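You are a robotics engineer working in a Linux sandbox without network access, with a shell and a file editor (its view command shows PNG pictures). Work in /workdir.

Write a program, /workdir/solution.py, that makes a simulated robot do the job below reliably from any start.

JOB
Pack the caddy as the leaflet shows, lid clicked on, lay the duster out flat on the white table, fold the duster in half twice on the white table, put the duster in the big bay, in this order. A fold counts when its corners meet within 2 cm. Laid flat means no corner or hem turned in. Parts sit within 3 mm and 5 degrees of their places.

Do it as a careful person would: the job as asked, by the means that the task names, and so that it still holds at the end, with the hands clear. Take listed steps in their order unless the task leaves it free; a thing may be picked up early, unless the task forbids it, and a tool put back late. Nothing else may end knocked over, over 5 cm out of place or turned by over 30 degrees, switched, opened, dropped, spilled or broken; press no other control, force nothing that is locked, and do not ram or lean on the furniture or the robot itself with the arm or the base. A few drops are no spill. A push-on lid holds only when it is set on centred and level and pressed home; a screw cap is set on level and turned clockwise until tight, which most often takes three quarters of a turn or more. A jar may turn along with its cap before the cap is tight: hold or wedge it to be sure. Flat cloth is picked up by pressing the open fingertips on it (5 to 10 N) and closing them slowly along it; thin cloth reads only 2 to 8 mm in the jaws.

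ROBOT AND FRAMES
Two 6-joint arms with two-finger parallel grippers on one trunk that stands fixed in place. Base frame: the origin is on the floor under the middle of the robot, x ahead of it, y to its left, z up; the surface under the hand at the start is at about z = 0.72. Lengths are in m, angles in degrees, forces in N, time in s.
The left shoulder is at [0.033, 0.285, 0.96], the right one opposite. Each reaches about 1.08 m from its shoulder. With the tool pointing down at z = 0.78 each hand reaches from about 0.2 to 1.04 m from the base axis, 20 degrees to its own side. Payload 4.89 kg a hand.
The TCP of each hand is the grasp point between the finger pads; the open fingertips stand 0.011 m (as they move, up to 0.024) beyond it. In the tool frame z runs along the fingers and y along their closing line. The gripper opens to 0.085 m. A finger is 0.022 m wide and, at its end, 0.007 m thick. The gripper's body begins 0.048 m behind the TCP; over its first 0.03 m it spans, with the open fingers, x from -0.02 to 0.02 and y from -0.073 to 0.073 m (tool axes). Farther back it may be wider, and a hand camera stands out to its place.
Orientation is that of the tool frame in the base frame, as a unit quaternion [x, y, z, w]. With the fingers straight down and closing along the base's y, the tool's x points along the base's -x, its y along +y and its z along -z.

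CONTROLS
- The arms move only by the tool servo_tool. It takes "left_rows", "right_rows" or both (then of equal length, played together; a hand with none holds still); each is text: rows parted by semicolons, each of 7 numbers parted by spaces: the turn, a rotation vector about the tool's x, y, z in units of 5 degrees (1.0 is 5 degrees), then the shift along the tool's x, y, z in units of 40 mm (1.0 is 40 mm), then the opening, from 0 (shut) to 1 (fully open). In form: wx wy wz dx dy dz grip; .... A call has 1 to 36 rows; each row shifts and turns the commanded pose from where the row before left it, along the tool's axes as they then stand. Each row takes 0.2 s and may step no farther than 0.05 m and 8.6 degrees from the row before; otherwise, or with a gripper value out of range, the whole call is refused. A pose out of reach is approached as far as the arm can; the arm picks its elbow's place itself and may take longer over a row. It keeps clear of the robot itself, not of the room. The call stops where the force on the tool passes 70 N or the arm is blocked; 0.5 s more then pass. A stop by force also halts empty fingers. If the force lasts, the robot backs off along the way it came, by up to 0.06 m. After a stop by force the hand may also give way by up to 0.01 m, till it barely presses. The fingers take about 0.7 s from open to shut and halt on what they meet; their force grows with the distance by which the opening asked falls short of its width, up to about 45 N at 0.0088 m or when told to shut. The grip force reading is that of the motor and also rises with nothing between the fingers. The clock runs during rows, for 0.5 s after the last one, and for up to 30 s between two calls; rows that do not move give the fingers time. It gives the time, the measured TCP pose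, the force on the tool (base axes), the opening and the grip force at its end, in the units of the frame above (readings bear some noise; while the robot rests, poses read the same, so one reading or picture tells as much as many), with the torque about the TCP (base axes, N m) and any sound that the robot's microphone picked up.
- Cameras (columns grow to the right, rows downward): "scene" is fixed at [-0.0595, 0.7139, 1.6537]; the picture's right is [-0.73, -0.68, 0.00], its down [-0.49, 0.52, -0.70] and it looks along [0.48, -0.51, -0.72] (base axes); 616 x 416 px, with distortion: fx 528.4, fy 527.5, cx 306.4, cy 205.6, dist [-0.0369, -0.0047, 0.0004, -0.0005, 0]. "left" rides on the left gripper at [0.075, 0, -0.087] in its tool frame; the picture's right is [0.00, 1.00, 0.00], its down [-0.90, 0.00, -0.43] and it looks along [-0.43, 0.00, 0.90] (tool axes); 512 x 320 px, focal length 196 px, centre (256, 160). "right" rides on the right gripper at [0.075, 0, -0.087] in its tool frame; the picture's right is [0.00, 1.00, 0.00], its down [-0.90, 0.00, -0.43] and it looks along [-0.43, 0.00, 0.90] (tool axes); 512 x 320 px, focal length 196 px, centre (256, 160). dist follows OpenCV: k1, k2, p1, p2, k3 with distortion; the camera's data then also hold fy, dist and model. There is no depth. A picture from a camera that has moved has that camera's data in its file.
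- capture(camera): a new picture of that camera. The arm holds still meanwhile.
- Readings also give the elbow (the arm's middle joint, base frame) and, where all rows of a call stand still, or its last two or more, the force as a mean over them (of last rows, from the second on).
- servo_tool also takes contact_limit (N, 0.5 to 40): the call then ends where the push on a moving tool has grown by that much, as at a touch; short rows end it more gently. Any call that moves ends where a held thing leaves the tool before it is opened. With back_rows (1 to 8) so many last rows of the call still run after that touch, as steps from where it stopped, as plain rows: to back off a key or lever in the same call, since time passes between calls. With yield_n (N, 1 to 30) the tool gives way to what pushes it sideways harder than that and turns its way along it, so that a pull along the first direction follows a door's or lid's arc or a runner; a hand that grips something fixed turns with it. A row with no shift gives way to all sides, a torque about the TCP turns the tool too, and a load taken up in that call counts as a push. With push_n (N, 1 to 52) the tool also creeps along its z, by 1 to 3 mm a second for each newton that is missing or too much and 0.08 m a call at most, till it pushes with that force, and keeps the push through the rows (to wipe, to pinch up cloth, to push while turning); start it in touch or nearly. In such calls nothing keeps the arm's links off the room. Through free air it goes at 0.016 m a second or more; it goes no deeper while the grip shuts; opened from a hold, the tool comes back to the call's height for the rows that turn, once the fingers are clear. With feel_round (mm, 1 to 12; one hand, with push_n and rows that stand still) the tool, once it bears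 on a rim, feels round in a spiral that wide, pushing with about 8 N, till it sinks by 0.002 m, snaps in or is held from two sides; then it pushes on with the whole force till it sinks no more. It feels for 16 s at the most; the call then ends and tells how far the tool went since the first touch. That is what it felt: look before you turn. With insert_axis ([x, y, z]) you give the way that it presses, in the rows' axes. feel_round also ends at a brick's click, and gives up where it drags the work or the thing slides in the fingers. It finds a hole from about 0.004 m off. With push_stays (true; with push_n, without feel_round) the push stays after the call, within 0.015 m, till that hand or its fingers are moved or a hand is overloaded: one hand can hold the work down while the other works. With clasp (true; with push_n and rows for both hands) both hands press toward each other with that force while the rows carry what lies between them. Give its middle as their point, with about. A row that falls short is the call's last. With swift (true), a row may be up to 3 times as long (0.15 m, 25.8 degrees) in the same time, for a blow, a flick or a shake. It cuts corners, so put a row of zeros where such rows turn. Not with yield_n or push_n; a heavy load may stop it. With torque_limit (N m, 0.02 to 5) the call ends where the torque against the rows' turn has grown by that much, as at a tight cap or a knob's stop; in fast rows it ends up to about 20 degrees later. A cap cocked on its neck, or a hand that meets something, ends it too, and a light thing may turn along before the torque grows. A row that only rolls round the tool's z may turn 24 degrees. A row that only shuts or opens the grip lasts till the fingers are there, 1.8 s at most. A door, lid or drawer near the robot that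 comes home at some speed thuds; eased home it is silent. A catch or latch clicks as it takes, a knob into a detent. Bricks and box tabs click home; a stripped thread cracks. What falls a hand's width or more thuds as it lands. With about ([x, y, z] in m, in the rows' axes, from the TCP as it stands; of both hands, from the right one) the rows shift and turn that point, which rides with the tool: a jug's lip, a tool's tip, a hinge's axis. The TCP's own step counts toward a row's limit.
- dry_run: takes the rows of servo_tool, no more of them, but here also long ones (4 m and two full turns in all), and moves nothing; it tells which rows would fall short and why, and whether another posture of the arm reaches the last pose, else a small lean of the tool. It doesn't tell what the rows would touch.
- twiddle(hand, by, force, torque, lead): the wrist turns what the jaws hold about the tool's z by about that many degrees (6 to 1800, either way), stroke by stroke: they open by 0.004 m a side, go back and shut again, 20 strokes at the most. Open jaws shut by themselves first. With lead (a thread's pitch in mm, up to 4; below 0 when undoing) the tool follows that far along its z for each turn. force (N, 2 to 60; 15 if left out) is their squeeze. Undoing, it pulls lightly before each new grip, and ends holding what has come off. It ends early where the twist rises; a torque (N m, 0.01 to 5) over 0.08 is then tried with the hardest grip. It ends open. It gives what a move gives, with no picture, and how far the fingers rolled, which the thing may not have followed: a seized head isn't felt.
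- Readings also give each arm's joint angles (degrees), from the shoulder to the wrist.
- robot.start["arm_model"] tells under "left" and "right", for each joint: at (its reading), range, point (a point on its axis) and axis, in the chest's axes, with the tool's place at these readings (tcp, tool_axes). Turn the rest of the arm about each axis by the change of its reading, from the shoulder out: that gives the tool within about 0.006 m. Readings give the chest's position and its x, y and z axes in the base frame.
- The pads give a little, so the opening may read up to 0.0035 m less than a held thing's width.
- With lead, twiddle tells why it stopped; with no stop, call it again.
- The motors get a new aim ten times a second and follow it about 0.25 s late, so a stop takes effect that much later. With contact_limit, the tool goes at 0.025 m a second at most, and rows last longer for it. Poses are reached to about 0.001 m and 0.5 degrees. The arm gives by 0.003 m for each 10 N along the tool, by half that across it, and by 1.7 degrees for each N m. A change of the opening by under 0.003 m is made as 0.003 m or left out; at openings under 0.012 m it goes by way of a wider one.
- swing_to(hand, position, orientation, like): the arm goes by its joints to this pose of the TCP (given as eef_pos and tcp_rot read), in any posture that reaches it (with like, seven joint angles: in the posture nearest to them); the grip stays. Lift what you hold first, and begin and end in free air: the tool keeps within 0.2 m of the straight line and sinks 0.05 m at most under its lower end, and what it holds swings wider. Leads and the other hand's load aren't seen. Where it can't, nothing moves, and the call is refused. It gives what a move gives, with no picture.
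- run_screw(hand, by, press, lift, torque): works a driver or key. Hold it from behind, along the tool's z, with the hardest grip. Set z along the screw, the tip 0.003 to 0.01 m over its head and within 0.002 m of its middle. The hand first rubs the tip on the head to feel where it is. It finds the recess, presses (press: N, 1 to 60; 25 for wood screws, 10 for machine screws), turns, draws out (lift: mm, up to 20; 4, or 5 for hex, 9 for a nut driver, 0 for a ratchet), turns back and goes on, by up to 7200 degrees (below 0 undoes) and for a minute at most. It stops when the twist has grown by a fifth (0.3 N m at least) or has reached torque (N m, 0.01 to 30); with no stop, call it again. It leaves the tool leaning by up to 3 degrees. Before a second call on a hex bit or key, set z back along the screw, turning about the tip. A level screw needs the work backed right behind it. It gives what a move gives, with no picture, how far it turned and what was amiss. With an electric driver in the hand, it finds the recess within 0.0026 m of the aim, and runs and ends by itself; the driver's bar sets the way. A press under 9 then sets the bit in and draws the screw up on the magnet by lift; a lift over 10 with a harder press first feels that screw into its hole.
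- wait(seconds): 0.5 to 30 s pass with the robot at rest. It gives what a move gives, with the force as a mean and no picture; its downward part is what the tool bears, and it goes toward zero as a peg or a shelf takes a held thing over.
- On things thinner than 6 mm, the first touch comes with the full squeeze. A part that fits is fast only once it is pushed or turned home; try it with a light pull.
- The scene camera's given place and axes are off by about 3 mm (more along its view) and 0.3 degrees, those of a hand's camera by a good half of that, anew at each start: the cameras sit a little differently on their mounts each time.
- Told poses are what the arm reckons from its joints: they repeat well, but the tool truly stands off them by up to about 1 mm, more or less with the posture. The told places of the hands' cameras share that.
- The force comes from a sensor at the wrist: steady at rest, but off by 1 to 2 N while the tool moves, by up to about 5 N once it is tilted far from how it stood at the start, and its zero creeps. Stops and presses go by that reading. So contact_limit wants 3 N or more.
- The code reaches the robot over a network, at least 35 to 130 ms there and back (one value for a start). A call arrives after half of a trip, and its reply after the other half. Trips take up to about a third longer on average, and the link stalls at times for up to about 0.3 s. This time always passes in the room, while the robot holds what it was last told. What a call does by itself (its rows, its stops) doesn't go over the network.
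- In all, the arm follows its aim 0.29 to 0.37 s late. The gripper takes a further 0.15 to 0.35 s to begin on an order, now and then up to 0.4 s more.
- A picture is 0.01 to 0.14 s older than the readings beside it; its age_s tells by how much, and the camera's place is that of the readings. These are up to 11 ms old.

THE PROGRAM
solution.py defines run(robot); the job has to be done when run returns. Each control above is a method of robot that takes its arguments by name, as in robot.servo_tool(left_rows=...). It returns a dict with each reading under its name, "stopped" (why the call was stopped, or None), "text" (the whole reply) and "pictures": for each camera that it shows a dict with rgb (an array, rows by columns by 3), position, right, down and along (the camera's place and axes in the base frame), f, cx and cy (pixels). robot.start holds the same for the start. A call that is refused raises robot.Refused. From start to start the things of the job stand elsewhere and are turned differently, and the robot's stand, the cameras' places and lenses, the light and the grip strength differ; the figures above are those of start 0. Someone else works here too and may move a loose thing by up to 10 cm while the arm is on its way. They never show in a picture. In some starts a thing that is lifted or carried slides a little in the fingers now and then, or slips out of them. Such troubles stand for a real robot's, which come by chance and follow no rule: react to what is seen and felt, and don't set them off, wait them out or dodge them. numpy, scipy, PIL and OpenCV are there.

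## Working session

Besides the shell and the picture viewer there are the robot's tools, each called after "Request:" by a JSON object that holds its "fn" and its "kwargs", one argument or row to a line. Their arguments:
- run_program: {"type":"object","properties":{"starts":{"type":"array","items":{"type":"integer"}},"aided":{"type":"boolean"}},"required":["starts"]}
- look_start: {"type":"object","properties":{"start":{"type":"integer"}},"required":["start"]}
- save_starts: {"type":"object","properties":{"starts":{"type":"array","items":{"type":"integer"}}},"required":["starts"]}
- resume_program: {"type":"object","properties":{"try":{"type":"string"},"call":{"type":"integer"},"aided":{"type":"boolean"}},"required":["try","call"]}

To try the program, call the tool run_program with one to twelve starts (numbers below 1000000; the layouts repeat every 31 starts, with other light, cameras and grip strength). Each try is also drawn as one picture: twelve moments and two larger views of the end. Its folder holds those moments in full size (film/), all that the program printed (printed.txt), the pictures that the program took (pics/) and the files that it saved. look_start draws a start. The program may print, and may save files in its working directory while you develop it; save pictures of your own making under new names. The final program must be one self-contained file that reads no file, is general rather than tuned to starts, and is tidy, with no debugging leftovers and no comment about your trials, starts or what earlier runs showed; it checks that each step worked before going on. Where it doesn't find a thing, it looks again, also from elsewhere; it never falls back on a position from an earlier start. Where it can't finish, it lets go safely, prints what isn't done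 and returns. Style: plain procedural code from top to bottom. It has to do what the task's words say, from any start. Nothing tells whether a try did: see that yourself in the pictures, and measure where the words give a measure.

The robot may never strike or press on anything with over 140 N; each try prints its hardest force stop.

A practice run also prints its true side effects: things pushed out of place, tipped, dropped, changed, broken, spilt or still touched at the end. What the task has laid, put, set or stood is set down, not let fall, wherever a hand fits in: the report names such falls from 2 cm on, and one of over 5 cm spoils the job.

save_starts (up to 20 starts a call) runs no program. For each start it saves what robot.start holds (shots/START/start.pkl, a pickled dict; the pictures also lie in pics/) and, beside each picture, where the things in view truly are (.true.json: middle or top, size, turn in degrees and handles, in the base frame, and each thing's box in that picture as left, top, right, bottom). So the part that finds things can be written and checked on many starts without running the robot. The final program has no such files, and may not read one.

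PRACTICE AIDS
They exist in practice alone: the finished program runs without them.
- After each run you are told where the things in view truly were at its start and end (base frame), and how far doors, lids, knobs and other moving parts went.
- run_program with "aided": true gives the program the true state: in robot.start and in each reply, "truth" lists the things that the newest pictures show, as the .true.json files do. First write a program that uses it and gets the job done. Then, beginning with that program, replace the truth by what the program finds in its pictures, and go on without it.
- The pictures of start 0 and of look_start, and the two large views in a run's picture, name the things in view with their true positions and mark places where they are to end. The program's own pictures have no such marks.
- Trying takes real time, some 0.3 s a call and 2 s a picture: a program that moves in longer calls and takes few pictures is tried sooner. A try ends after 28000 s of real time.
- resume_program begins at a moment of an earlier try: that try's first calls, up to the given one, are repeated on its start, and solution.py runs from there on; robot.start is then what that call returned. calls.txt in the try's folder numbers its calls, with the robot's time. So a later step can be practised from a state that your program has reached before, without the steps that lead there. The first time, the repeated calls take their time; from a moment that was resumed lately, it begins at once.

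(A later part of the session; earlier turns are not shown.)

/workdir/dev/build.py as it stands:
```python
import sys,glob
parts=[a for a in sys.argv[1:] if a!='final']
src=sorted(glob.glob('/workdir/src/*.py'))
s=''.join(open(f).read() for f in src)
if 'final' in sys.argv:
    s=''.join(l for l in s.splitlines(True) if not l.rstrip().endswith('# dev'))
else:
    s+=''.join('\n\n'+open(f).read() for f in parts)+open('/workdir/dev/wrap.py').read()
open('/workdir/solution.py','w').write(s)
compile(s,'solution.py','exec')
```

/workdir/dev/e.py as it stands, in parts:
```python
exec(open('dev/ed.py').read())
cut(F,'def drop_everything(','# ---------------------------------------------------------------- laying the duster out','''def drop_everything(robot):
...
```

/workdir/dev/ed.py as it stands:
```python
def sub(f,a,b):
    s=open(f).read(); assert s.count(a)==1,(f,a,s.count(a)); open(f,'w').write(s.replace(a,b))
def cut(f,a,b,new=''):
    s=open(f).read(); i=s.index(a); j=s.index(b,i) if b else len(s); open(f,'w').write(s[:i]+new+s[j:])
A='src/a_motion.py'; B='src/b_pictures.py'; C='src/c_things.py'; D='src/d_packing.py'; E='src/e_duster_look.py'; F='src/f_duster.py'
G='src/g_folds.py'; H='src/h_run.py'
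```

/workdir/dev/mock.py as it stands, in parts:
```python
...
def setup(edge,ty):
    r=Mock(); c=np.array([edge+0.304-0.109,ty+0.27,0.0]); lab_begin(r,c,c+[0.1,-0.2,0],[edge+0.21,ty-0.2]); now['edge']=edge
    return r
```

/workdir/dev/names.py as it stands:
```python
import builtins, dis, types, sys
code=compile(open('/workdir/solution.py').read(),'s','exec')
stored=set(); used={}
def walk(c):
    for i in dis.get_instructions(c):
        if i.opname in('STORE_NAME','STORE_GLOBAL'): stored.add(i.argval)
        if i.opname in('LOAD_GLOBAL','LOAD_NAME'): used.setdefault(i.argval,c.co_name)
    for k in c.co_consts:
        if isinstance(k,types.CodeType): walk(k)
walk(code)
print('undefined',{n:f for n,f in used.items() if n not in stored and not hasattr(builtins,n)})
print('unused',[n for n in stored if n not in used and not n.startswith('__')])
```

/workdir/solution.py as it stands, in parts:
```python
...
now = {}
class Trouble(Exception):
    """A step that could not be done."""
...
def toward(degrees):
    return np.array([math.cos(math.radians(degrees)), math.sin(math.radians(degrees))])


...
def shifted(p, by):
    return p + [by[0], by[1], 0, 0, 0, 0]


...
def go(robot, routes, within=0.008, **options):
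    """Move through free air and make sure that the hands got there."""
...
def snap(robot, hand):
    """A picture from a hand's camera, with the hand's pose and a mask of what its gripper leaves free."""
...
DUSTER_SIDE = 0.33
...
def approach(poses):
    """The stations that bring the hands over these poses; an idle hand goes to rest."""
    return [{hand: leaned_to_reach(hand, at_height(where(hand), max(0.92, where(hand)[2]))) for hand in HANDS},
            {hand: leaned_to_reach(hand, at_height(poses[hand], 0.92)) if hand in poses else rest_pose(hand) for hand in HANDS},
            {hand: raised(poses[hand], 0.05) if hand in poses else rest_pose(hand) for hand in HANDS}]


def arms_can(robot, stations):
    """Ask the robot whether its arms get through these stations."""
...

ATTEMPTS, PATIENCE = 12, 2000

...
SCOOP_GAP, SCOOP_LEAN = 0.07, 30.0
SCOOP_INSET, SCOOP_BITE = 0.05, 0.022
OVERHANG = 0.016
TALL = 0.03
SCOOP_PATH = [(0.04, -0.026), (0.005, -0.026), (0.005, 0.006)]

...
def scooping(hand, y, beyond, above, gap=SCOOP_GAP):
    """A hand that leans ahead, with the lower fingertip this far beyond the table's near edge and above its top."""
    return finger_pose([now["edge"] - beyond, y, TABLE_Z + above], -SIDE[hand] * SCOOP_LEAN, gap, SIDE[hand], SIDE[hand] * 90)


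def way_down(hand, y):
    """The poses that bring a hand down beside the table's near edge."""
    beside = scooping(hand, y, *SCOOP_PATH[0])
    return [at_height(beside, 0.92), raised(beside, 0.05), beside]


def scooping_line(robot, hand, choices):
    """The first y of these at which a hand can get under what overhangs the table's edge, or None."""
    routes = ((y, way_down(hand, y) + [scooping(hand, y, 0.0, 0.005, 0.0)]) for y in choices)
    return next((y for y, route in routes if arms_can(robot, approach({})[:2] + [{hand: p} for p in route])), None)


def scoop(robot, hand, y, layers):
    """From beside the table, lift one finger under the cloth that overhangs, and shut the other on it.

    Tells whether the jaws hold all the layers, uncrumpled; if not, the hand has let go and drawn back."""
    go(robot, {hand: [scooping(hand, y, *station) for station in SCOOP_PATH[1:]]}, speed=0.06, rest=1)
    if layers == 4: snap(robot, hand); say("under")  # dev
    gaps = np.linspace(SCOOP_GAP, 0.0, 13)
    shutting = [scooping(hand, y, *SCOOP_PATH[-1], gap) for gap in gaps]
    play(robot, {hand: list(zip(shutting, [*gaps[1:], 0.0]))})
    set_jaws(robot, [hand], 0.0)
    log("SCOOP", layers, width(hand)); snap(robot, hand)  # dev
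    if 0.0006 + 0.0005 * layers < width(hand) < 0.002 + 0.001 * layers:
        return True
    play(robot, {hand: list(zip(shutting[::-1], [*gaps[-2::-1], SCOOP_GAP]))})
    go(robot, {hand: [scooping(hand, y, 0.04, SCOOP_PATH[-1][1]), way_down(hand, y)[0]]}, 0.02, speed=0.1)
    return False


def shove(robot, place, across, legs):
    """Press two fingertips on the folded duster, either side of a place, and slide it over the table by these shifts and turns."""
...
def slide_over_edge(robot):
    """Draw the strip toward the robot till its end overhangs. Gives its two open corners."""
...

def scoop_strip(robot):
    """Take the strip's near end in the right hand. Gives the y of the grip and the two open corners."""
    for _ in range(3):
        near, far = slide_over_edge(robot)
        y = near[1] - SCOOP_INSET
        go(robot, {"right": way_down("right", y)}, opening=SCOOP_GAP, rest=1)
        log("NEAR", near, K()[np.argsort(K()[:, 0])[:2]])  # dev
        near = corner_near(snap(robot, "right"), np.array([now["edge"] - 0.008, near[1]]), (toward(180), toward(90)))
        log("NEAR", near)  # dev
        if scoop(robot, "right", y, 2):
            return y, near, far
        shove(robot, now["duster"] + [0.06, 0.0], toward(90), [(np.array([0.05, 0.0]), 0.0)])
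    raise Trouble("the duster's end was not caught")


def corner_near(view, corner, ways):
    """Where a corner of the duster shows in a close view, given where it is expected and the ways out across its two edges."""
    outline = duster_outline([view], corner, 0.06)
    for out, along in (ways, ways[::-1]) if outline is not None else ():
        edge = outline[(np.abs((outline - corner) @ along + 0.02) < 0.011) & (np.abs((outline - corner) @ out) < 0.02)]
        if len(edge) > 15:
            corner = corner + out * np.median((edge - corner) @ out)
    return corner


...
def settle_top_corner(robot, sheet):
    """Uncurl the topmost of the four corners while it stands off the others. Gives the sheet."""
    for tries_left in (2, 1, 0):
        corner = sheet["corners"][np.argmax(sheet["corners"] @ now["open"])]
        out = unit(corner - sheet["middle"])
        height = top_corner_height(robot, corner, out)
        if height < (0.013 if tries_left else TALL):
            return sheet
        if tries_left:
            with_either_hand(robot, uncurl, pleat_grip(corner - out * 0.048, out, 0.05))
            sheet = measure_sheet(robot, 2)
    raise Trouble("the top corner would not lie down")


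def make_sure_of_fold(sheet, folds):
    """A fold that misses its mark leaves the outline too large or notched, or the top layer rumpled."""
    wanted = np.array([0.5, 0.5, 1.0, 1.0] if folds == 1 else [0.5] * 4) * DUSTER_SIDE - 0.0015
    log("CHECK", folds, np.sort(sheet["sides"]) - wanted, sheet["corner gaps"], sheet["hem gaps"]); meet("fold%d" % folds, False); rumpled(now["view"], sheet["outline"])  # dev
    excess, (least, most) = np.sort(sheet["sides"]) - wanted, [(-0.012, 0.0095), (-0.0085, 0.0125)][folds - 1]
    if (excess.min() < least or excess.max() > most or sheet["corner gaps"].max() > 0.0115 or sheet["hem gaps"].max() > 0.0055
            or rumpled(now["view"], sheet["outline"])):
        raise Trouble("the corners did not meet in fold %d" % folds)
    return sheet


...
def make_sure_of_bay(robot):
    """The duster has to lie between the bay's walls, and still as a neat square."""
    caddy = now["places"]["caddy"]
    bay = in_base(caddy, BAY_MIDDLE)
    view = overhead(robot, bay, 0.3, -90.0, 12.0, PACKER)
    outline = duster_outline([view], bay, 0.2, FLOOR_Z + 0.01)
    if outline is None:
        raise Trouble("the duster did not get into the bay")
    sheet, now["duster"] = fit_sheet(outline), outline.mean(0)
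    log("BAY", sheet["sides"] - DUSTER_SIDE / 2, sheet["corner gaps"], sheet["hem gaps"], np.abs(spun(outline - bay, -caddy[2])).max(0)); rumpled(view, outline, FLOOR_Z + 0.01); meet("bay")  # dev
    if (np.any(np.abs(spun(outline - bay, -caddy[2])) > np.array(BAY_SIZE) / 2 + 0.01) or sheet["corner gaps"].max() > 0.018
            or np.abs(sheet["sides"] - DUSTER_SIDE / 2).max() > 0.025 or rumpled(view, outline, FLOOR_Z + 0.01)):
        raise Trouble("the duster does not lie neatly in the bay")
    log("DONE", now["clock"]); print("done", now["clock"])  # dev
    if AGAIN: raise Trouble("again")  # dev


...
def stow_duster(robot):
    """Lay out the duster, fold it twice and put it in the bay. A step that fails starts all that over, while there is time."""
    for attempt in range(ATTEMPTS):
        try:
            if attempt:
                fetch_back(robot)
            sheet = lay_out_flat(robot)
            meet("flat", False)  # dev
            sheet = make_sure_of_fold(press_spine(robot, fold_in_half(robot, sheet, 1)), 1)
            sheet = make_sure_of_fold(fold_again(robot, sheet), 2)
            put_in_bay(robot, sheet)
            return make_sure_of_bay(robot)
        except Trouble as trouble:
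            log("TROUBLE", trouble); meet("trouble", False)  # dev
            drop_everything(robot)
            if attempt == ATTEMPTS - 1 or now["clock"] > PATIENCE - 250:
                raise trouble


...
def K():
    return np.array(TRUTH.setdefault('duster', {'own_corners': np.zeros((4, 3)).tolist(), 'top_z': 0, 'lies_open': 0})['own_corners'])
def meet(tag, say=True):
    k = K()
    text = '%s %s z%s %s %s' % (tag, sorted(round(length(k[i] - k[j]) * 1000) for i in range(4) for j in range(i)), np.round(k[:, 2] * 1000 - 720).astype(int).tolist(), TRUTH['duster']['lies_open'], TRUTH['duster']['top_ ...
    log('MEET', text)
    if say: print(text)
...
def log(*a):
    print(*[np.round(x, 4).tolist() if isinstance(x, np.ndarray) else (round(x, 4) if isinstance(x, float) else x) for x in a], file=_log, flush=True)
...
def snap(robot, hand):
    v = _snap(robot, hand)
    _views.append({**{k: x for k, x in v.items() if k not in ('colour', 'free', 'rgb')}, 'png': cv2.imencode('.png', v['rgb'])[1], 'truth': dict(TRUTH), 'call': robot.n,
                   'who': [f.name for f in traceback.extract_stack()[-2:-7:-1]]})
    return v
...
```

```bash
cd /workdir; cp -r src dev/src_083; python3 - <<'EOF'
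exec(open('dev/ed.py').read())
sub(G,"TALL = 0.03\n","")
sub(G,"(0.013 if tries_left else TALL)","(0.013 if tries_left else 0.02)")
cut(G,"def scooping_line(","def scoop(",'''def scooping_line(robot, hand, choices):
    """A y of these at which a hand can get under what overhangs the table's edge, with room to spare if that can be had, or None."""
    def can(route):
        return arms_can(robot, approach({})[:2] + [{hand: p} for p in route])

    possible = [y for y in choices if can(way_down(hand, y) + [scooping(hand, y, 0.0, 0.005, 0.0)])]
    roomy = [y for y in possible if can([shifted(p, [-0.012, 0.0]) for p in np.linspace(*way_down(hand, y)[::2], 7)])]
    log("LINES", possible, roomy)  # dev
    return (roomy + possible + [None])[0]


''')
cut(G,"def scoop_strip(","def corner_near(",'''def scoop_strip(robot):
    """Take the strip's near end in the right hand; where the arm is in its own way, further left. Gives the y of the grip and the open corners."""
    for _ in range(3):
        near, far = slide_over_edge(robot)
        y, back = near[1] - SCOOP_INSET, np.array([0.05, 0.0])
        try:
            go(robot, {"right": way_down("right", y)}, opening=SCOOP_GAP, rest=1)
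        except Trouble:
            back[1] = 0.04
        else:
            log("NEAR", near, K()[np.argsort(K()[:, 0])[:2]])  # dev
            near = corner_near(snap(robot, "right"), np.array([now["edge"] - 0.008, near[1]]), (toward(180), toward(90)))
            log("NEAR", near)  # dev
            if scoop(robot, "right", y, 2):
                return y, near, far
        shove(robot, now["duster"] + [0.06, 0.0], toward(90), [(back, 0.0)])
    raise Trouble("the duster's end was not caught")


''')
sub(G,"(-0.0085, 0.0125)","(-0.0085, 0.0135)")
sub(G,"np.abs(sheet[\"sides\"] - DUSTER_SIDE / 2).max() > 0.025","np.abs(sheet[\"sides\"] - DUSTER_SIDE / 2).max() > 0.018")
sub(F,"ATTEMPTS, PATIENCE = 12, 2000","ATTEMPTS, PATIENCE = 12, 1900")
sub(H,'''            log("TROUBLE", trouble); meet("trouble", False)  # dev
''','''            log("TROUBLE", trouble); meet("trouble", False)  # dev
            print("At %d s: %s." % (now["clock"], trouble))
''')
EOF
python3 dev/build.py final; python3 dev/names.py; grep -n "log(\|say(\|meet(\|TRUTH\|K()\|AGAIN\|LIMIT\|open(" solution.py; grep -n "def snap" -A14 solution.py; wc solution.py
cat > dev/t3.py <<'EOF'
from mock import *
r=setup(0.363,-0.01)
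print(scooping_line(r,"right",[-0.2,-0.15]))
rows=[]
r.dry_run=lambda **k:(rows.append(len(k['left_rows'].split(';'))),{'text':''})[1]
print(scooping_line(r,"left",np.array([-0.05,0.0])),rows)
EOF
cd dev; python3 t3.py
```

```text
undefined {}
unused ['run']
493:        shade = (np.log(view["colour"] + 0.1) if mix == WOOD else view["colour"]) @ np.float32(mix)
671:    shade = np.log(red + green + blue)
674:              (np.log(cv2.medianBlur(speckle, 5)) + 7) / 4)
1320:    light = np.log(from_above(view, grid, z)[0][..., :2].mean(-1) + 0.02)
269:def snap(robot, hand):
270-    """A picture from a hand's camera, with the hand's pose and a mask of what its gripper leaves free."""
271-    view = dict(robot.capture(camera=hand)["pictures"][hand])
272-    view["hand"], view["pose"], view["width"] = hand, where(hand), width(hand)
273-    view = remounted(view, now["mount"][hand])
274-    view["free"] = gripper_free(view)
275-    view["colour"] = balanced(view)
276-    return view
277-
278-
279-def remounted(view, error):
280-    """The view from a camera that sits off by this shift (m) and turn (degrees) in its own axes."""
281-    frame = np.stack([view["right"], view["down"], view["along"]], 1).astype(float)
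282-    right, down, along = (frame @ turn(error[3:])).T
283-    return dict(view, position=view["position"] + frame @ error[:3], right=right, down=down, along=along)
  2444  15845 125084 solution.py
-0.2
-0.05 [11, 11, 17, 17]
```

Request:
{"fn": "run_program", "kwargs": {
  "starts": [1000,1001,1002,1003,1004,1005,1006,1007,1008,1009,1010,1011],
  "aided": false
}}

```text
start 1000: the program ran to its end; ended at 741 s after 342 calls; force stops 0; side effects: none; picture: runs/084_start1000/film.png
truly, at the start (base frame, m): little wax tin middle [0.549, 0.104, 0.736], turned 88.0 degrees; cork block middle [0.708, 0.112, 0.735], turned 80.0 degrees; dark filler stick middle [0.766, 0.188, 0.755], turned -89.0 degrees; wax brush middle [0.716, 0.187, 0.767], turned -89.0 degrees; red wax lid middle [0.604, 0.201, 0.725], turned 96.0 degrees; duster middle [0.643, -0.107, 0.746], its own corners [[0.693, -0.136, 0.721], [0.62, -0.224, 0.721], [0.704, -0.142, 0.756], [0.601, 0.011, 0.721]], 21% lying open; white table top [0.767, 0.09, 0.72], turned -90.0 degrees; big bay top [0.694, 0.36, 0.725], turned -90.0 degrees; polishing caddy middle [0.658, 0.36, 0.734], turned -90.0 degrees; brush holder middle [0.741, 0.188, 0.73], turned -89.0 degrees; caddy leaflet middle [0.98, 0.427, 0.853], turned -90.0 degrees
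truly, at the end (base frame, m): little wax tin middle [0.544, 0.429, 0.742], turned 69.0 degrees; cork block middle [0.544, 0.365, 0.741], turned 90.0 degrees; dark filler stick middle [0.544, 0.317, 0.756], turned -180.0 degrees; wax brush middle [0.544, 0.276, 0.768], turned -104.0 degrees; red wax lid middle [0.544, 0.429, 0.758], turned 56.0 degrees; duster middle [0.697, 0.367, 0.729], its own corners [[0.612, 0.441, 0.734], [0.614, 0.447, 0.734], [0.616, 0.441, 0.727], [0.618, 0.442, 0.727]], 27% lying open; white table top [0.767, 0.09, 0.72], turned -90.0 degrees; big bay top [0.694, 0.36, 0.725], turned -90.0 degrees; polishing caddy middle [0.658, 0.36, 0.734], turned -90.0 degrees; corner cap middle [0.538, -0.725, 0.739], turned -90.0 degrees; corner cap middle [0.538, -0.767, 0.739], turned -90.0 degrees; caddy leaflet middle [0.98, 0.427, 0.853], turned -90.0 degrees; corner cap middle [0.538, -0.809, 0.739], turned -90.0 degrees; upright divider middle [0.703, -0.725, 0.768], turned -90.0 degrees; brush holder middle [0.741, 0.187, 0.73], turned -90.0 degrees; corner cap middle [0.538, -0.851, 0.739], turned -90.0 degrees

start 1001: the program ran to its end; ended at 671 s after 318 calls; force stops 0; side effects: none; picture: runs/084_start1001/film.png
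truly, at the start (base frame, m): little wax tin middle [0.486, 0.102, 0.736], turned -165.0 degrees; cork block middle [0.57, 0.108, 0.735], turned -82.0 degrees; dark filler stick middle [0.724, 0.11, 0.755], turned -72.0 degrees; wax brush middle [0.676, 0.094, 0.767], turned -72.0 degrees; red wax lid middle [0.455, -0.005, 0.725], turned 49.0 degrees; duster middle [0.515, -0.21, 0.745], its own corners [[0.58, -0.203, 0.721], [0.567, -0.315, 0.721], [0.559, -0.193, 0.783], [0.431, -0.117, 0.721]], 23% lying open; white table top [0.667, -0.01, 0.72], turned -90.0 degrees; big bay top [0.594, 0.26, 0.725], turned -90.0 degrees; polishing caddy middle [0.558, 0.26, 0.734], turned -90.0 degrees; brush holder middle [0.7, 0.102, 0.73], turned -72.0 degrees; caddy leaflet middle [0.873, 0.328, 0.853], turned -89.0 degrees
truly, at the end (base frame, m): little wax tin middle [0.446, 0.329, 0.742], turned 165.0 degrees; cork block middle [0.446, 0.265, 0.741], turned -90.0 degrees; dark filler stick middle [0.446, 0.216, 0.756], turned 179.0 degrees; wax brush middle [0.446, 0.174, 0.768], turned -93.0 degrees; red wax lid middle [0.446, 0.329, 0.758], turned 27.0 degrees; duster middle [0.597, 0.264, 0.729], its own corners [[0.517, 0.34, 0.74], [0.513, 0.337, 0.727], [0.518, 0.344, 0.728], [0.519, 0.339, 0.727]], 25% lying open; white table top [0.667, -0.01, 0.72], turned -90.0 degrees; big bay top [0.596, 0.258, 0.725], turned -90.0 degrees; polishing caddy middle [0.56, 0.258, 0.734], turned -90.0 degrees; caddy leaflet middle [0.873, 0.328, 0.853], turned -89.0 degrees; corner cap middle [0.438, -0.825, 0.739], turned -90.0 degrees; upright divider middle [0.603, -0.825, 0.768], turned -90.0 degrees; brush holder middle [0.7, 0.101, 0.73], turned -72.0 degrees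; corner cap middle [0.438, -0.867, 0.739], turned -90.0 degrees

start 1002: the program ran to its end; ended at 938 s after 448 calls; force stops 0; side effects: none; picture: runs/084_start1002/film.png
truly, at the start (base frame, m): little wax tin middle [0.538, 0.064, 0.736], turned -59.0 degrees; cork block middle [0.798, -0.035, 0.735], turned 148.0 degrees; dark filler stick middle [0.744, 0.09, 0.755], turned -89.0 degrees; wax brush middle [0.694, 0.089, 0.767], turned -89.0 degrees; red wax lid middle [0.415, 0.019, 0.725], turned -107.0 degrees; duster middle [0.569, -0.205, 0.748], its own corners [[0.621, -0.214, 0.724], [0.573, -0.305, 0.721], [0.566, -0.164, 0.794], [0.607, -0.137, 0.721]], 18% lying open; white table top [0.667, -0.01, 0.72], turned -90.0 degrees; big bay top [0.594, 0.26, 0.725], turned -90.0 degrees; polishing caddy middle [0.558, 0.26, 0.734], turned -90.0 degrees; brush holder middle [0.719, 0.09, 0.73], turned -89.0 degrees; caddy leaflet middle [0.875, 0.353, 0.853], turned -90.0 degrees
truly, at the end (base frame, m): little wax tin middle [0.445, 0.33, 0.742], turned -79.0 degrees; cork block middle [0.445, 0.267, 0.741], turned 90.0 degrees; dark filler stick middle [0.444, 0.218, 0.756], turned 180.0 degrees; wax brush middle [0.444, 0.176, 0.768], turned -109.0 degrees; red wax lid middle [0.445, 0.33, 0.758], turned -128.0 degrees; duster middle [0.591, 0.273, 0.729], its own corners [[0.514, 0.345, 0.727], [0.51, 0.348, 0.727], [0.503, 0.35, 0.728], [0.501, 0.344, 0.737]], 27% lying open; white table top [0.667, -0.01, 0.72], turned -90.0 degrees; big bay top [0.595, 0.26, 0.725], turned -90.0 degrees; polishing caddy middle [0.559, 0.26, 0.734], turned -90.0 degrees; caddy leaflet middle [0.875, 0.353, 0.853],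 turned -90.0 degrees; corner cap middle [0.438, -0.825, 0.739], turned -90.0 degrees; upright divider middle [0.603, -0.825, 0.768], turned -90.0 degrees; corner cap middle [0.438, -0.867, 0.739], turned -90.0 degrees

start 1003: the program ran to its end; ended at 1274 s after 590 calls; force stops 1, the hardest at 70 N; side effects: none; picture: runs/084_start1003/film.png
truly, at the start (base frame, m): little wax tin middle [0.617, 0.007, 0.736], turned 13.0 degrees; cork block middle [0.817, 0.01, 0.735], turned 74.0 degrees; dark filler stick middle [0.729, 0.114, 0.755], turned -82.0 degrees; wax brush middle [0.68, 0.107, 0.767], turned -82.0 degrees; red wax lid middle [0.447, 0.075, 0.725], turned 95.0 degrees; duster middle [0.593, -0.191, 0.746], its own corners [[0.633, -0.205, 0.721], [0.607, -0.292, 0.721], [0.599, -0.163, 0.771], [0.558, -0.098, 0.721]], 19% lying open; white table top [0.667, -0.01, 0.72], turned -90.0 degrees; big bay top [0.594, 0.26, 0.725], turned -90.0 degrees; polishing caddy middle [0.558, 0.26, 0.734], turned -90.0 degrees; brush holder middle [0.704, 0.11, 0.73], turned -82.0 degrees; caddy leaflet middle [0.869, 0.326, 0.853], turned -90.0 degrees
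truly, at the end (base frame, m): little wax tin middle [0.444, 0.329, 0.742], turned -8.0 degrees; cork block middle [0.442, 0.266, 0.741], turned 90.0 degrees; dark filler stick middle [0.442, 0.218, 0.756], turned 179.0 degrees; wax brush middle [0.443, 0.176, 0.768], turned -102.0 degrees; red wax lid middle [0.444, 0.329, 0.758], turned 76.0 degrees; duster middle [0.592, 0.268, 0.729], its own corners [[0.513, 0.344, 0.727], [0.51, 0.333, 0.738], [0.51, 0.348, 0.727], [0.51, 0.341, 0.727]], 27% lying open; white table top [0.667, -0.01, 0.72], turned -90.0 degrees; big bay top [0.594, 0.259, 0.725], turned -90.0 degrees; polishing caddy middle [0.558, 0.259, 0.734], turned -90.0 degrees; caddy leaflet middle [0.869, 0.326, 0.853], turned -90.0 degrees; corner cap middle [0.438, -0.825, 0.739], turned -90.0 degrees; upright divider middle [0.603, -0.825, 0.768], turned -90.0 degrees; brush holder middle [0.704, 0.11, 0.73], turned -82.0 degrees; corner cap middle [0.438, -0.867, 0.739], turned -90.0 degrees
At 448 s: the arm did not get where it was sent (stopped in row 17 (left hand): the held thing left the tool; the commanded pose is now the measured one).

start 1004: the program ran to its end; ended at 434 s after 224 calls; force stops 0; side effects: none; picture: runs/084_start1004/film.png
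truly, at the start (base frame, m): little wax tin middle [0.555, 0.245, 0.736], turned 140.0 degrees; cork block middle [0.581, 0.162, 0.735], turned 16.0 degrees; dark filler stick middle [0.845, 0.235, 0.755], turned -101.0 degrees; wax brush middle [0.796, 0.245, 0.767], turned -101.0 degrees; red wax lid middle [0.64, 0.249, 0.725], turned -9.0 degrees; duster middle [0.75, -0.007, 0.749], its own corners [[0.792, -0.021, 0.721], [0.723, -0.11, 0.721], [0.792, 0.005, 0.771], [0.712, 0.106, 0.721]], 16% lying open; white table top [0.767, 0.14, 0.72], turned -90.0 degrees; big bay top [0.694, 0.41, 0.725], turned -90.0 degrees; polishing caddy middle [0.658, 0.41, 0.734], turned -90.0 degrees; brush holder middle [0.821, 0.24, 0.73], turned -101.0 degrees
truly, at the end (base frame, m): little wax tin middle [0.547, 0.479, 0.742], turned 133.0 degrees; cork block middle [0.546, 0.415, 0.741], turned -90.0 degrees; dark filler stick middle [0.567, 0.103, 0.75], turned 180.0 degrees; wax brush middle [0.546, 0.326, 0.768], turned -121.0 degrees; red wax lid middle [0.547, 0.478, 0.759], turned -74.0 degrees; duster middle [0.75, -0.007, 0.749], its own corners [[0.792, -0.021, 0.721], [0.723, -0.11, 0.721], [0.792, 0.005, 0.771], [0.712, 0.106, 0.721]], 16% lying open; white table top [0.767, 0.14, 0.72], turned -90.0 degrees; big bay top [0.697, 0.409, 0.725], turned -90.0 degrees; corner cap middle [0.538, -0.675, 0.739], turned -90.0 degrees; corner cap middle [0.538, -0.717, 0.739], turned -90.0 degrees; corner cap middle [0.538, -0.759, 0.739], turned -90.0 degrees; polishing caddy middle [0.661, 0.409, 0.734], turned -90.0 degrees; upright divider middle [0.703, -0.675, 0.768], turned -90.0 degrees; corner cap middle [0.538, -0.801, 0.739], turned -90.0 degrees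; short divider middle [0.648, -0.775, 0.768], turned 0.0 degrees; upright divider middle [0.703, -0.725, 0.768], turned -90.0 degrees
The caddy is not packed, and the duster is not folded and put away: the stick could not be stood up again.

start 1005: the program ran to its end; ended at 760 s after 379 calls; force stops 0; side effects: none; picture: runs/084_start1005/film.png
truly, at the start (base frame, m): little wax tin middle [0.407, -0.058, 0.736], turned 60.0 degrees; cork block middle [0.551, 0.048, 0.735], turned 82.0 degrees; dark filler stick middle [0.673, 0.044, 0.755], turned -82.0 degrees; wax brush middle [0.623, 0.037, 0.767], turned -82.0 degrees; red wax lid middle [0.59, -0.051, 0.725], turned 153.0 degrees; duster middle [0.461, -0.231, 0.744], its own corners [[0.506, -0.261, 0.721], [0.442, -0.334, 0.721], [0.481, -0.208, 0.774], [0.446, -0.104, 0.721]], 24% lying open; white table top [0.617, -0.06, 0.72], turned -90.0 degrees; big bay top [0.544, 0.21, 0.725], turned -90.0 degrees; caddy leaflet middle [0.804, 0.307, 0.853], turned -91.0 degrees; polishing caddy middle [0.508, 0.21, 0.734], turned -90.0 degrees; brush holder middle [0.648, 0.041, 0.73], turned -82.0 degrees
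truly, at the end (base frame, m): little wax tin middle [0.394, 0.281, 0.742], turned 41.0 degrees; cork block middle [0.393, 0.218, 0.741], turned 90.0 degrees; dark filler stick middle [0.393, 0.168, 0.756], turned -180.0 degrees; wax brush middle [0.393, 0.127, 0.768], turned -101.0 degrees; red wax lid middle [0.394, 0.281, 0.758], turned 131.0 degrees; duster middle [0.539, 0.227, 0.728], its own corners [[0.457, 0.299, 0.728], [0.456, 0.295, 0.727], [0.461, 0.301, 0.738], [0.457, 0.298, 0.737]], 26% lying open; white table top [0.617, -0.06, 0.72], turned -90.0 degrees; big bay top [0.544, 0.21, 0.725], turned -90.0 degrees; polishing caddy middle [0.508, 0.21, 0.734], turned -90.0 degrees; caddy leaflet middle [0.804, 0.307, 0.853], turned -91.0 degrees

start 1006: the program ran to its end; ended at 1490 s after 751 calls; force stops 0; side effects: none; picture: runs/084_start1006/film.png
truly, at the start (base frame, m): little wax tin middle [0.694, -0.043, 0.736], turned -42.0 degrees; cork block middle [0.544, -0.032, 0.735], turned 42.0 degrees; dark filler stick middle [0.7, 0.061, 0.755], turned -82.0 degrees; wax brush middle [0.65, 0.054, 0.767], turned -82.0 degrees; red wax lid middle [0.842, -0.044, 0.725], turned -130.0 degrees; duster middle [0.57, -0.211, 0.742], its own corners [[0.603, -0.23, 0.725], [0.583, -0.303, 0.721], [0.613, -0.204, 0.735], [0.578, -0.151, 0.723]], 15% lying open; white table top [0.717, -0.06, 0.72], turned -90.0 degrees; big bay top [0.644, 0.21, 0.725], turned -90.0 degrees; caddy leaflet middle [0.913, 0.255, 0.853], turned -92.0 degrees; polishing caddy middle [0.608, 0.21, 0.734], turned -90.0 degrees; brush holder middle [0.675, 0.058, 0.73], turned -82.0 degrees
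truly, at the end (base frame, m): little wax tin middle [0.494, 0.28, 0.742], turned -84.0 degrees; cork block middle [0.493, 0.217, 0.741], turned 90.0 degrees; dark filler stick middle [0.494, 0.168, 0.756], turned 180.0 degrees; wax brush middle [0.494, 0.127, 0.768], turned -102.0 degrees; red wax lid middle [0.494, 0.28, 0.758], turned -150.0 degrees; duster middle [0.646, 0.217, 0.732], its own corners [[0.569, 0.295, 0.727], [0.568, 0.296, 0.728], [0.564, 0.293, 0.732], [0.574, 0.293, 0.727]], 25% lying open; white table top [0.717, -0.06, 0.72], turned -90.0 degrees; big bay top [0.644, 0.21, 0.725], turned -90.0 degrees; polishing caddy middle [0.608, 0.21, 0.734], turned -90.0 degrees; caddy leaflet middle [0.913, 0.255, 0.853], turned -92.0 degrees; brush holder middle [0.681, 0.062, 0.73], turned -82.0 degrees
At 494 s: the corners did not meet in fold 1.
At 708 s: the corners did not meet in fold 1.
At 911 s: the corners did not meet in fold 1.

start 1007: the program ran to its end; ended at 884 s after 436 calls; force stops 0; side effects: none; picture: runs/084_start1007/film.png
truly, at the start (base frame, m): little wax tin middle [0.456, 0.005, 0.736], turned -135.0 degrees; cork block middle [0.628, 0.057, 0.735], turned -75.0 degrees; dark filler stick middle [0.756, 0.112, 0.755], turned -87.0 degrees; wax brush middle [0.706, 0.109, 0.767], turned -87.0 degrees; red wax lid middle [0.768, -0.014, 0.725], turned 24.0 degrees; duster middle [0.601, -0.214, 0.746], its own corners [[0.658, -0.207, 0.721], [0.644, -0.305, 0.721], [0.592, -0.19, 0.778], [0.55, -0.145, 0.721]], 17% lying open; white table top [0.717, -0.01, 0.72], turned -90.0 degrees; big bay top [0.644, 0.26, 0.725], turned -90.0 degrees; polishing caddy middle [0.608, 0.26,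 0.734], turned -90.0 degrees; caddy leaflet middle [0.911, 0.268, 0.853], turned -91.0 degrees; brush holder middle [0.731, 0.111, 0.73], turned -87.0 degrees
truly, at the end (base frame, m): little wax tin middle [0.493, 0.33, 0.742], turned -155.0 degrees; cork block middle [0.493, 0.266, 0.741], turned -90.0 degrees; dark filler stick middle [0.492, 0.217, 0.756], turned 180.0 degrees; wax brush middle [0.493, 0.176, 0.768], turned -107.0 degrees; red wax lid middle [0.493, 0.33, 0.758], turned 3.0 degrees; duster middle [0.633, 0.272, 0.729], its own corners [[0.557, 0.353, 0.735], [0.561, 0.345, 0.727], [0.563, 0.35, 0.727], [0.554, 0.345, 0.735]], 26% lying open; white table top [0.717, -0.01, 0.72], turned -90.0 degrees; big bay top [0.644, 0.26, 0.725], turned -90.0 degrees; polishing caddy middle [0.608, 0.26, 0.734], turned -90.0 degrees; caddy leaflet middle [0.911, 0.268, 0.853], turned -91.0 degrees; corner cap middle [0.488, -0.825, 0.739], turned -90.0 degrees; brush holder middle [0.731, 0.111, 0.73], turned -87.0 degrees

start 1008: the program ran to its end; ended at 784 s after 371 calls; force stops 0; side effects: none; picture: runs/084_start1008/film.png
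truly, at the start (base frame, m): little wax tin middle [0.578, 0.037, 0.736], turned -177.0 degrees; cork block middle [0.708, 0.02, 0.735], turned -122.0 degrees; dark filler stick middle [0.86, 0.042, 0.755], turned -70.0 degrees; wax brush middle [0.813, 0.025, 0.767], turned -70.0 degrees; red wax lid middle [0.661, 0.105, 0.725], turned -94.0 degrees; duster middle [0.719, -0.206, 0.743], its own corners [[0.763, -0.252, 0.721], [0.694, -0.304, 0.721], [0.762, -0.173, 0.776], [0.746, -0.117, 0.721]], 18% lying open; white table top [0.817, -0.01, 0.72], turned -90.0 degrees; big bay top [0.744, 0.26, 0.725], turned -90.0 degrees; polishing caddy middle [0.708, 0.26, 0.734], turned -90.0 degrees; brush holder middle [0.837, 0.033, 0.73], turned -70.0 degrees; caddy leaflet middle [1.015, 0.345, 0.853], turned -88.0 degrees
truly, at the end (base frame, m): little wax tin middle [0.593, 0.326, 0.742], turned 163.0 degrees; cork block middle [0.592, 0.263, 0.741], turned -90.0 degrees; dark filler stick middle [0.592, 0.215, 0.756], turned 180.0 degrees; wax brush middle [0.593, 0.174, 0.768], turned -91.0 degrees; red wax lid middle [0.593, 0.326, 0.758], turned -145.0 degrees; duster middle [0.745, 0.266, 0.729], its own corners [[0.661, 0.34, 0.737], [0.657, 0.341, 0.729], [0.663, 0.339, 0.728], [0.667, 0.34, 0.727]], 27% lying open; white table top [0.817, -0.01, 0.72], turned -90.0 degrees; big bay top [0.743, 0.257, 0.725], turned -90.0 degrees; polishing caddy middle [0.707, 0.257, 0.734], turned -90.0 degrees; caddy leaflet middle [1.015, 0.345, 0.853], turned -88.0 degrees; corner cap middle [0.588, -0.825, 0.739], turned -90.0 degrees

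start 1009: the program ran to its end; ended at 821 s after 389 calls; force stops 0; side effects: none; picture: runs/084_start1009/film.png
truly, at the start (base frame, m): little wax tin middle [0.616, 0.1, 0.736], turned -20.0 degrees; cork block middle [0.98, 0.083, 0.735], turned 51.0 degrees; dark filler stick middle [0.774, 0.163, 0.755], turned -87.0 degrees; wax brush middle [0.724, 0.16, 0.767], turned -87.0 degrees; red wax lid middle [0.798, 0.045, 0.725], turned 13.0 degrees; duster middle [0.73, -0.175, 0.746], its own corners [[0.777, -0.214, 0.721], [0.706, -0.269, 0.721], [0.79, -0.238, 0.721], [0.751, -0.086, 0.725]], 16% lying open; white table top [0.817, 0.04, 0.72], turned -90.0 degrees; big bay top [0.744, 0.31, 0.725], turned -90.0 degrees; polishing caddy middle [0.708, 0.31, 0.734], turned -90.0 degrees; brush holder middle [0.749, 0.162, 0.73], turned -87.0 degrees
truly, at the end (base frame, m): little wax tin middle [0.594, 0.377, 0.742], turned -42.0 degrees; cork block middle [0.594, 0.313, 0.741], turned 91.0 degrees; dark filler stick middle [0.594, 0.264, 0.756], turned 180.0 degrees; wax brush middle [0.594, 0.224, 0.768], turned -108.0 degrees; red wax lid middle [0.594, 0.377, 0.758], turned -7.0 degrees; duster middle [0.748, 0.31, 0.728], its own corners [[0.667, 0.385, 0.727], [0.66, 0.378, 0.73], [0.662, 0.388, 0.728], [0.664, 0.382, 0.727]], 27% lying open; white table top [0.817, 0.04, 0.72], turned -90.0 degrees; big bay top [0.744, 0.306, 0.725], turned -90.0 degrees; polishing caddy middle [0.708, 0.306, 0.734], turned -90.0 degrees; caddy leaflet middle [1.022, 0.395, 0.853], turned -91.0 degrees; brush holder middle [0.749, 0.161, 0.73], turned -87.0 degrees; corner cap middle [0.588, -0.775, 0.739], turned -90.0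 degrees; corner cap middle [0.588, -0.817, 0.739], turned -90.0 degrees

start 1010: the program ran to its end; ended at 1041 s after 504 calls; force stops 0; side effects: none; picture: runs/084_start1010/film.png
truly, at the start (base frame, m): little wax tin middle [0.769, -0.009, 0.736], turned 12.0 degrees; cork block middle [0.633, 0.043, 0.735], turned -10.0 degrees; dark filler stick middle [0.778, 0.097, 0.755], turned -105.0 degrees; wax brush middle [0.73, 0.11, 0.767], turned -105.0 degrees; red wax lid middle [0.54, 0.081, 0.725], turned 111.0 degrees; duster middle [0.73, -0.172, 0.743], its own corners [[0.766, -0.186, 0.721], [0.723, -0.272, 0.721], [0.75, -0.15, 0.776], [0.714, -0.075, 0.721]], 20% lying open; white table top [0.767, -0.01, 0.72], turned -90.0 degrees; big bay top [0.694, 0.26, 0.725], turned -90.0 degrees; polishing caddy middle [0.658, 0.26, 0.734], turned -90.0 degrees; brush holder middle [0.754, 0.103, 0.73], turned -105.0 degrees; caddy leaflet middle [0.927, 0.359, 0.853], turned -90.0 degrees
truly, at the end (base frame, m): little wax tin middle [0.545, 0.329, 0.742], turned -9.0 degrees; cork block middle [0.545, 0.266, 0.741], turned -90.0 degrees; dark filler stick middle [0.545, 0.217, 0.756], turned 180.0 degrees; wax brush middle [0.545, 0.176, 0.768], turned -125.0 degrees; red wax lid middle [0.545, 0.329, 0.758], turned 91.0 degrees; duster middle [0.693, 0.261, 0.729], its own corners [[0.614, 0.349, 0.738], [0.615, 0.346, 0.733], [0.621, 0.333, 0.727], [0.618, 0.331, 0.726]], 27% lying open; white table top [0.767, -0.01, 0.72], turned -90.0 degrees; big bay top [0.695, 0.26, 0.725], turned -90.0 degrees; polishing caddy middle [0.659, 0.26, 0.734], turned -90.0 degrees; caddy leaflet middle [0.927, 0.359,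 0.853], turned -90.0 degrees; corner cap middle [0.538, -0.825, 0.739], turned -90.0 degrees; brush holder middle [0.754, 0.103, 0.73], turned -105.0 degrees

start 1011: the program ran to its end; ended at 614 s after 308 calls; force stops 0; side effects: none; picture: runs/084_start1011/film.png
truly, at the start (base frame, m): little wax tin middle [0.623, 0.124, 0.736], turned 171.0 degrees; cork block middle [0.896, 0.04, 0.735], turned -17.0 degrees; dark filler stick middle [0.906, 0.144, 0.755], turned -92.0 degrees; wax brush middle [0.856, 0.146, 0.767], turned -92.0 degrees; red wax lid middle [0.731, 0.062, 0.725], turned -29.0 degrees; duster middle [0.85, -0.116, 0.74], its own corners [[0.896, -0.117, 0.726], [0.871, -0.215, 0.721], [0.824, -0.099, 0.746], [0.765, -0.018, 0.721]], 23% lying open; white table top [0.867, 0.04, 0.72], turned -90.0 degrees; big bay top [0.794, 0.31, 0.725], turned -90.0 degrees; polishing caddy middle [0.758, 0.31, 0.734], turned -90.0 degrees; caddy leaflet middle [1.033, 0.398, 0.853], turned -91.0 degrees; brush holder middle [0.881, 0.145, 0.73], turned -92.0 degrees
truly, at the end (base frame, m): little wax tin middle [0.643, 0.379, 0.742], turned 151.0 degrees; cork block middle [0.642, 0.316, 0.741], turned -90.0 degrees; dark filler stick middle [0.642, 0.268, 0.756], turned 180.0 degrees; wax brush middle [0.643, 0.227, 0.768], turned -113.0 degrees; red wax lid middle [0.643, 0.379, 0.758], turned -49.0 degrees; duster middle [0.791, 0.318, 0.731], its own corners [[0.718, 0.401, 0.727], [0.718, 0.399, 0.728], [0.715, 0.401, 0.729], [0.714, 0.388, 0.736]], 26% lying open; white table top [0.867, 0.04, 0.72], turned -90.0 degrees; big bay top [0.794, 0.31, 0.725], turned -90.0 degrees; polishing caddy middle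 [0.758, 0.31, 0.734], turned -90.0 degrees; caddy leaflet middle [1.033, 0.398, 0.853], turned -91.0 degrees; corner cap middle [0.638, -0.775, 0.739], turned -90.0 degrees; brush holder middle [0.881, 0.146, 0.73], turned -92.0 degrees
```

```bash
cd /workdir; cp solution.py dev/final_084.py; cp -r src dev/src_084; ls runs/084_start1004 runs/084_start1004/pics | head -80; cat runs/084_start1004/calls.txt | cut -c1-200 | tail -120
```

```text
runs/084_start1004:
calls.txt
film
film.png
pics
printed.txt
solution.py

runs/084_start1004/pics:
000_left.json
000_left.png
000_right.json
000_right.png
000_scene.json
000_scene.png
002_left.json
002_left.png
005_left.json
005_left.png
007_left.json
007_left.png
010_left.json
010_left.png
012_left.json
012_left.png
015_left.json
015_left.png
017_left.json
017_left.png
026_left.json
026_left.png
032_left.json
032_left.png
035_left.json
035_left.png
037_left.json
037_left.png
046_left.json
046_left.png
053_left.json
053_left.png
061_left.json
061_left.png
070_left.json
070_left.png
077_left.json
077_left.png
083_left.json
083_left.png
086_left.json
086_left.png
094_left.json
094_left.png
100_left.json
100_left.png
102_left.json
102_left.png
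105_left.json
105_left.png
116_left.json
116_left.png
118_left.json
118_left.png
121_left.json
121_left.png
123_left.json
123_left.png
126_left.json
126_left.png
128_left.json
128_left.png
131_left.json
131_left.png
133_left.json
133_left.png
135_left.json
135_left.png
153_left.json
153_left.png
156_left.json
105 212.8 s capture
106 221.3 s servo_tool
107 221.4 s capture
108 224.8 s servo_tool
109 225.0 s capture
110 228.4 s servo_tool
111 228.6 s capture
112 233.2 s servo_tool
113 234.6 s servo_tool
114 237.0 s servo_tool
115 239.2 s servo_tool
116 240.2 s servo_tool
117 241.2 s servo_tool
118 242.6 s servo_tool
119 245.4 s servo_tool
120 247.5 s servo_tool
121 248.9 s servo_tool
122 250.7 s servo_tool
123 252.7 s servo_tool
124 253.7 s servo_tool
125 254.9 s servo_tool
126 258.1 s servo_tool
127 258.2 s capture
128 261.7 s servo_tool
129 261.8 s capture
130 265.2 s servo_tool
131 265.3 s capture
132 270.6 s servo_tool
133 271.9 s servo_tool
134 274.2 s servo_tool
135 276.4 s servo_tool
136 277.4 s servo_tool
137 278.4 s servo_tool
138 279.8 s servo_tool
139 281.0 s servo_tool
140 282.8 s servo_tool
141 284.2 s servo_tool
142 286.0 s servo_tool
143 287.9 s servo_tool
144 288.9 s servo_tool
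145 290.1 s servo_tool
146 292.8 s servo_tool
147 293.0 s capture
148 296.4 s servo_tool
149 296.5 s capture
150 299.9 s servo_tool
151 300.0 s capture
152 305.3 s servo_tool
153 306.7 s servo_tool
154 309.0 s servo_tool
155 310.7 s servo_tool
156 311.7 s servo_tool
157 312.7 s servo_tool
158 314.1 s servo_tool
159 315.3 s servo_tool
160 317.1 s servo_tool
161 318.6 s servo_tool
162 320.3 s servo_tool
163 322.1 s servo_tool
164 323.1 s servo_tool
165 324.3 s servo_tool
166 327.1 s servo_tool
167 327.2 s capture
168 330.6 s servo_tool
169 330.8 s capture
170 334.1 s servo_tool
171 334.3 s capture
172 339.6 s servo_tool
173 341.0 s servo_tool
174 343.3 s servo_tool
175 345.3 s servo_tool
176 346.3 s servo_tool
177 347.3 s servo_tool
178 348.8 s servo_tool
179 349.9 s servo_tool
180 351.8 s servo_tool
181 353.2 s servo_tool
182 355.0 s servo_tool
183 356.8 s servo_tool
184 357.8 s servo_tool
185 358.9 s servo_tool
186 361.7 s servo_tool
187 361.9 s capture
188 365.3 s servo_tool
189 365.4 s capture
190 368.9 s servo_tool
191 369.0 s capture
192 374.1 s servo_tool
193 375.5 s servo_tool
194 377.8 s servo_tool
195 380.0 s servo_tool
196 381.0 s servo_tool
197 382.0 s servo_tool
198 383.4 s servo_tool
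199 384.6 s servo_tool
200 386.4 s servo_tool
201 387.8 s servo_tool
202 389.6 s servo_tool
203 391.4 s servo_tool
204 392.4 s servo_tool
205 393.6 s servo_tool
206 396.3 s servo_tool
207 396.5 s capture
208 399.9 s servo_tool
209 400.0 s capture
210 403.4 s servo_tool
211 403.6 s capture
212 409.9 s servo_tool
213 411.3 s servo_tool
214 413.6 s servo_tool
215 415.6 s servo_tool
216 416.6 s servo_tool
217 418.2 s servo_tool
218 419.7 s servo_tool
219 423.3 s servo_tool
220 425.0 s servo_tool
221 426.4 s servo_tool
222 428.2 s servo_tool
223 430.2 s servo_tool
224 433.6 s servo_tool
```

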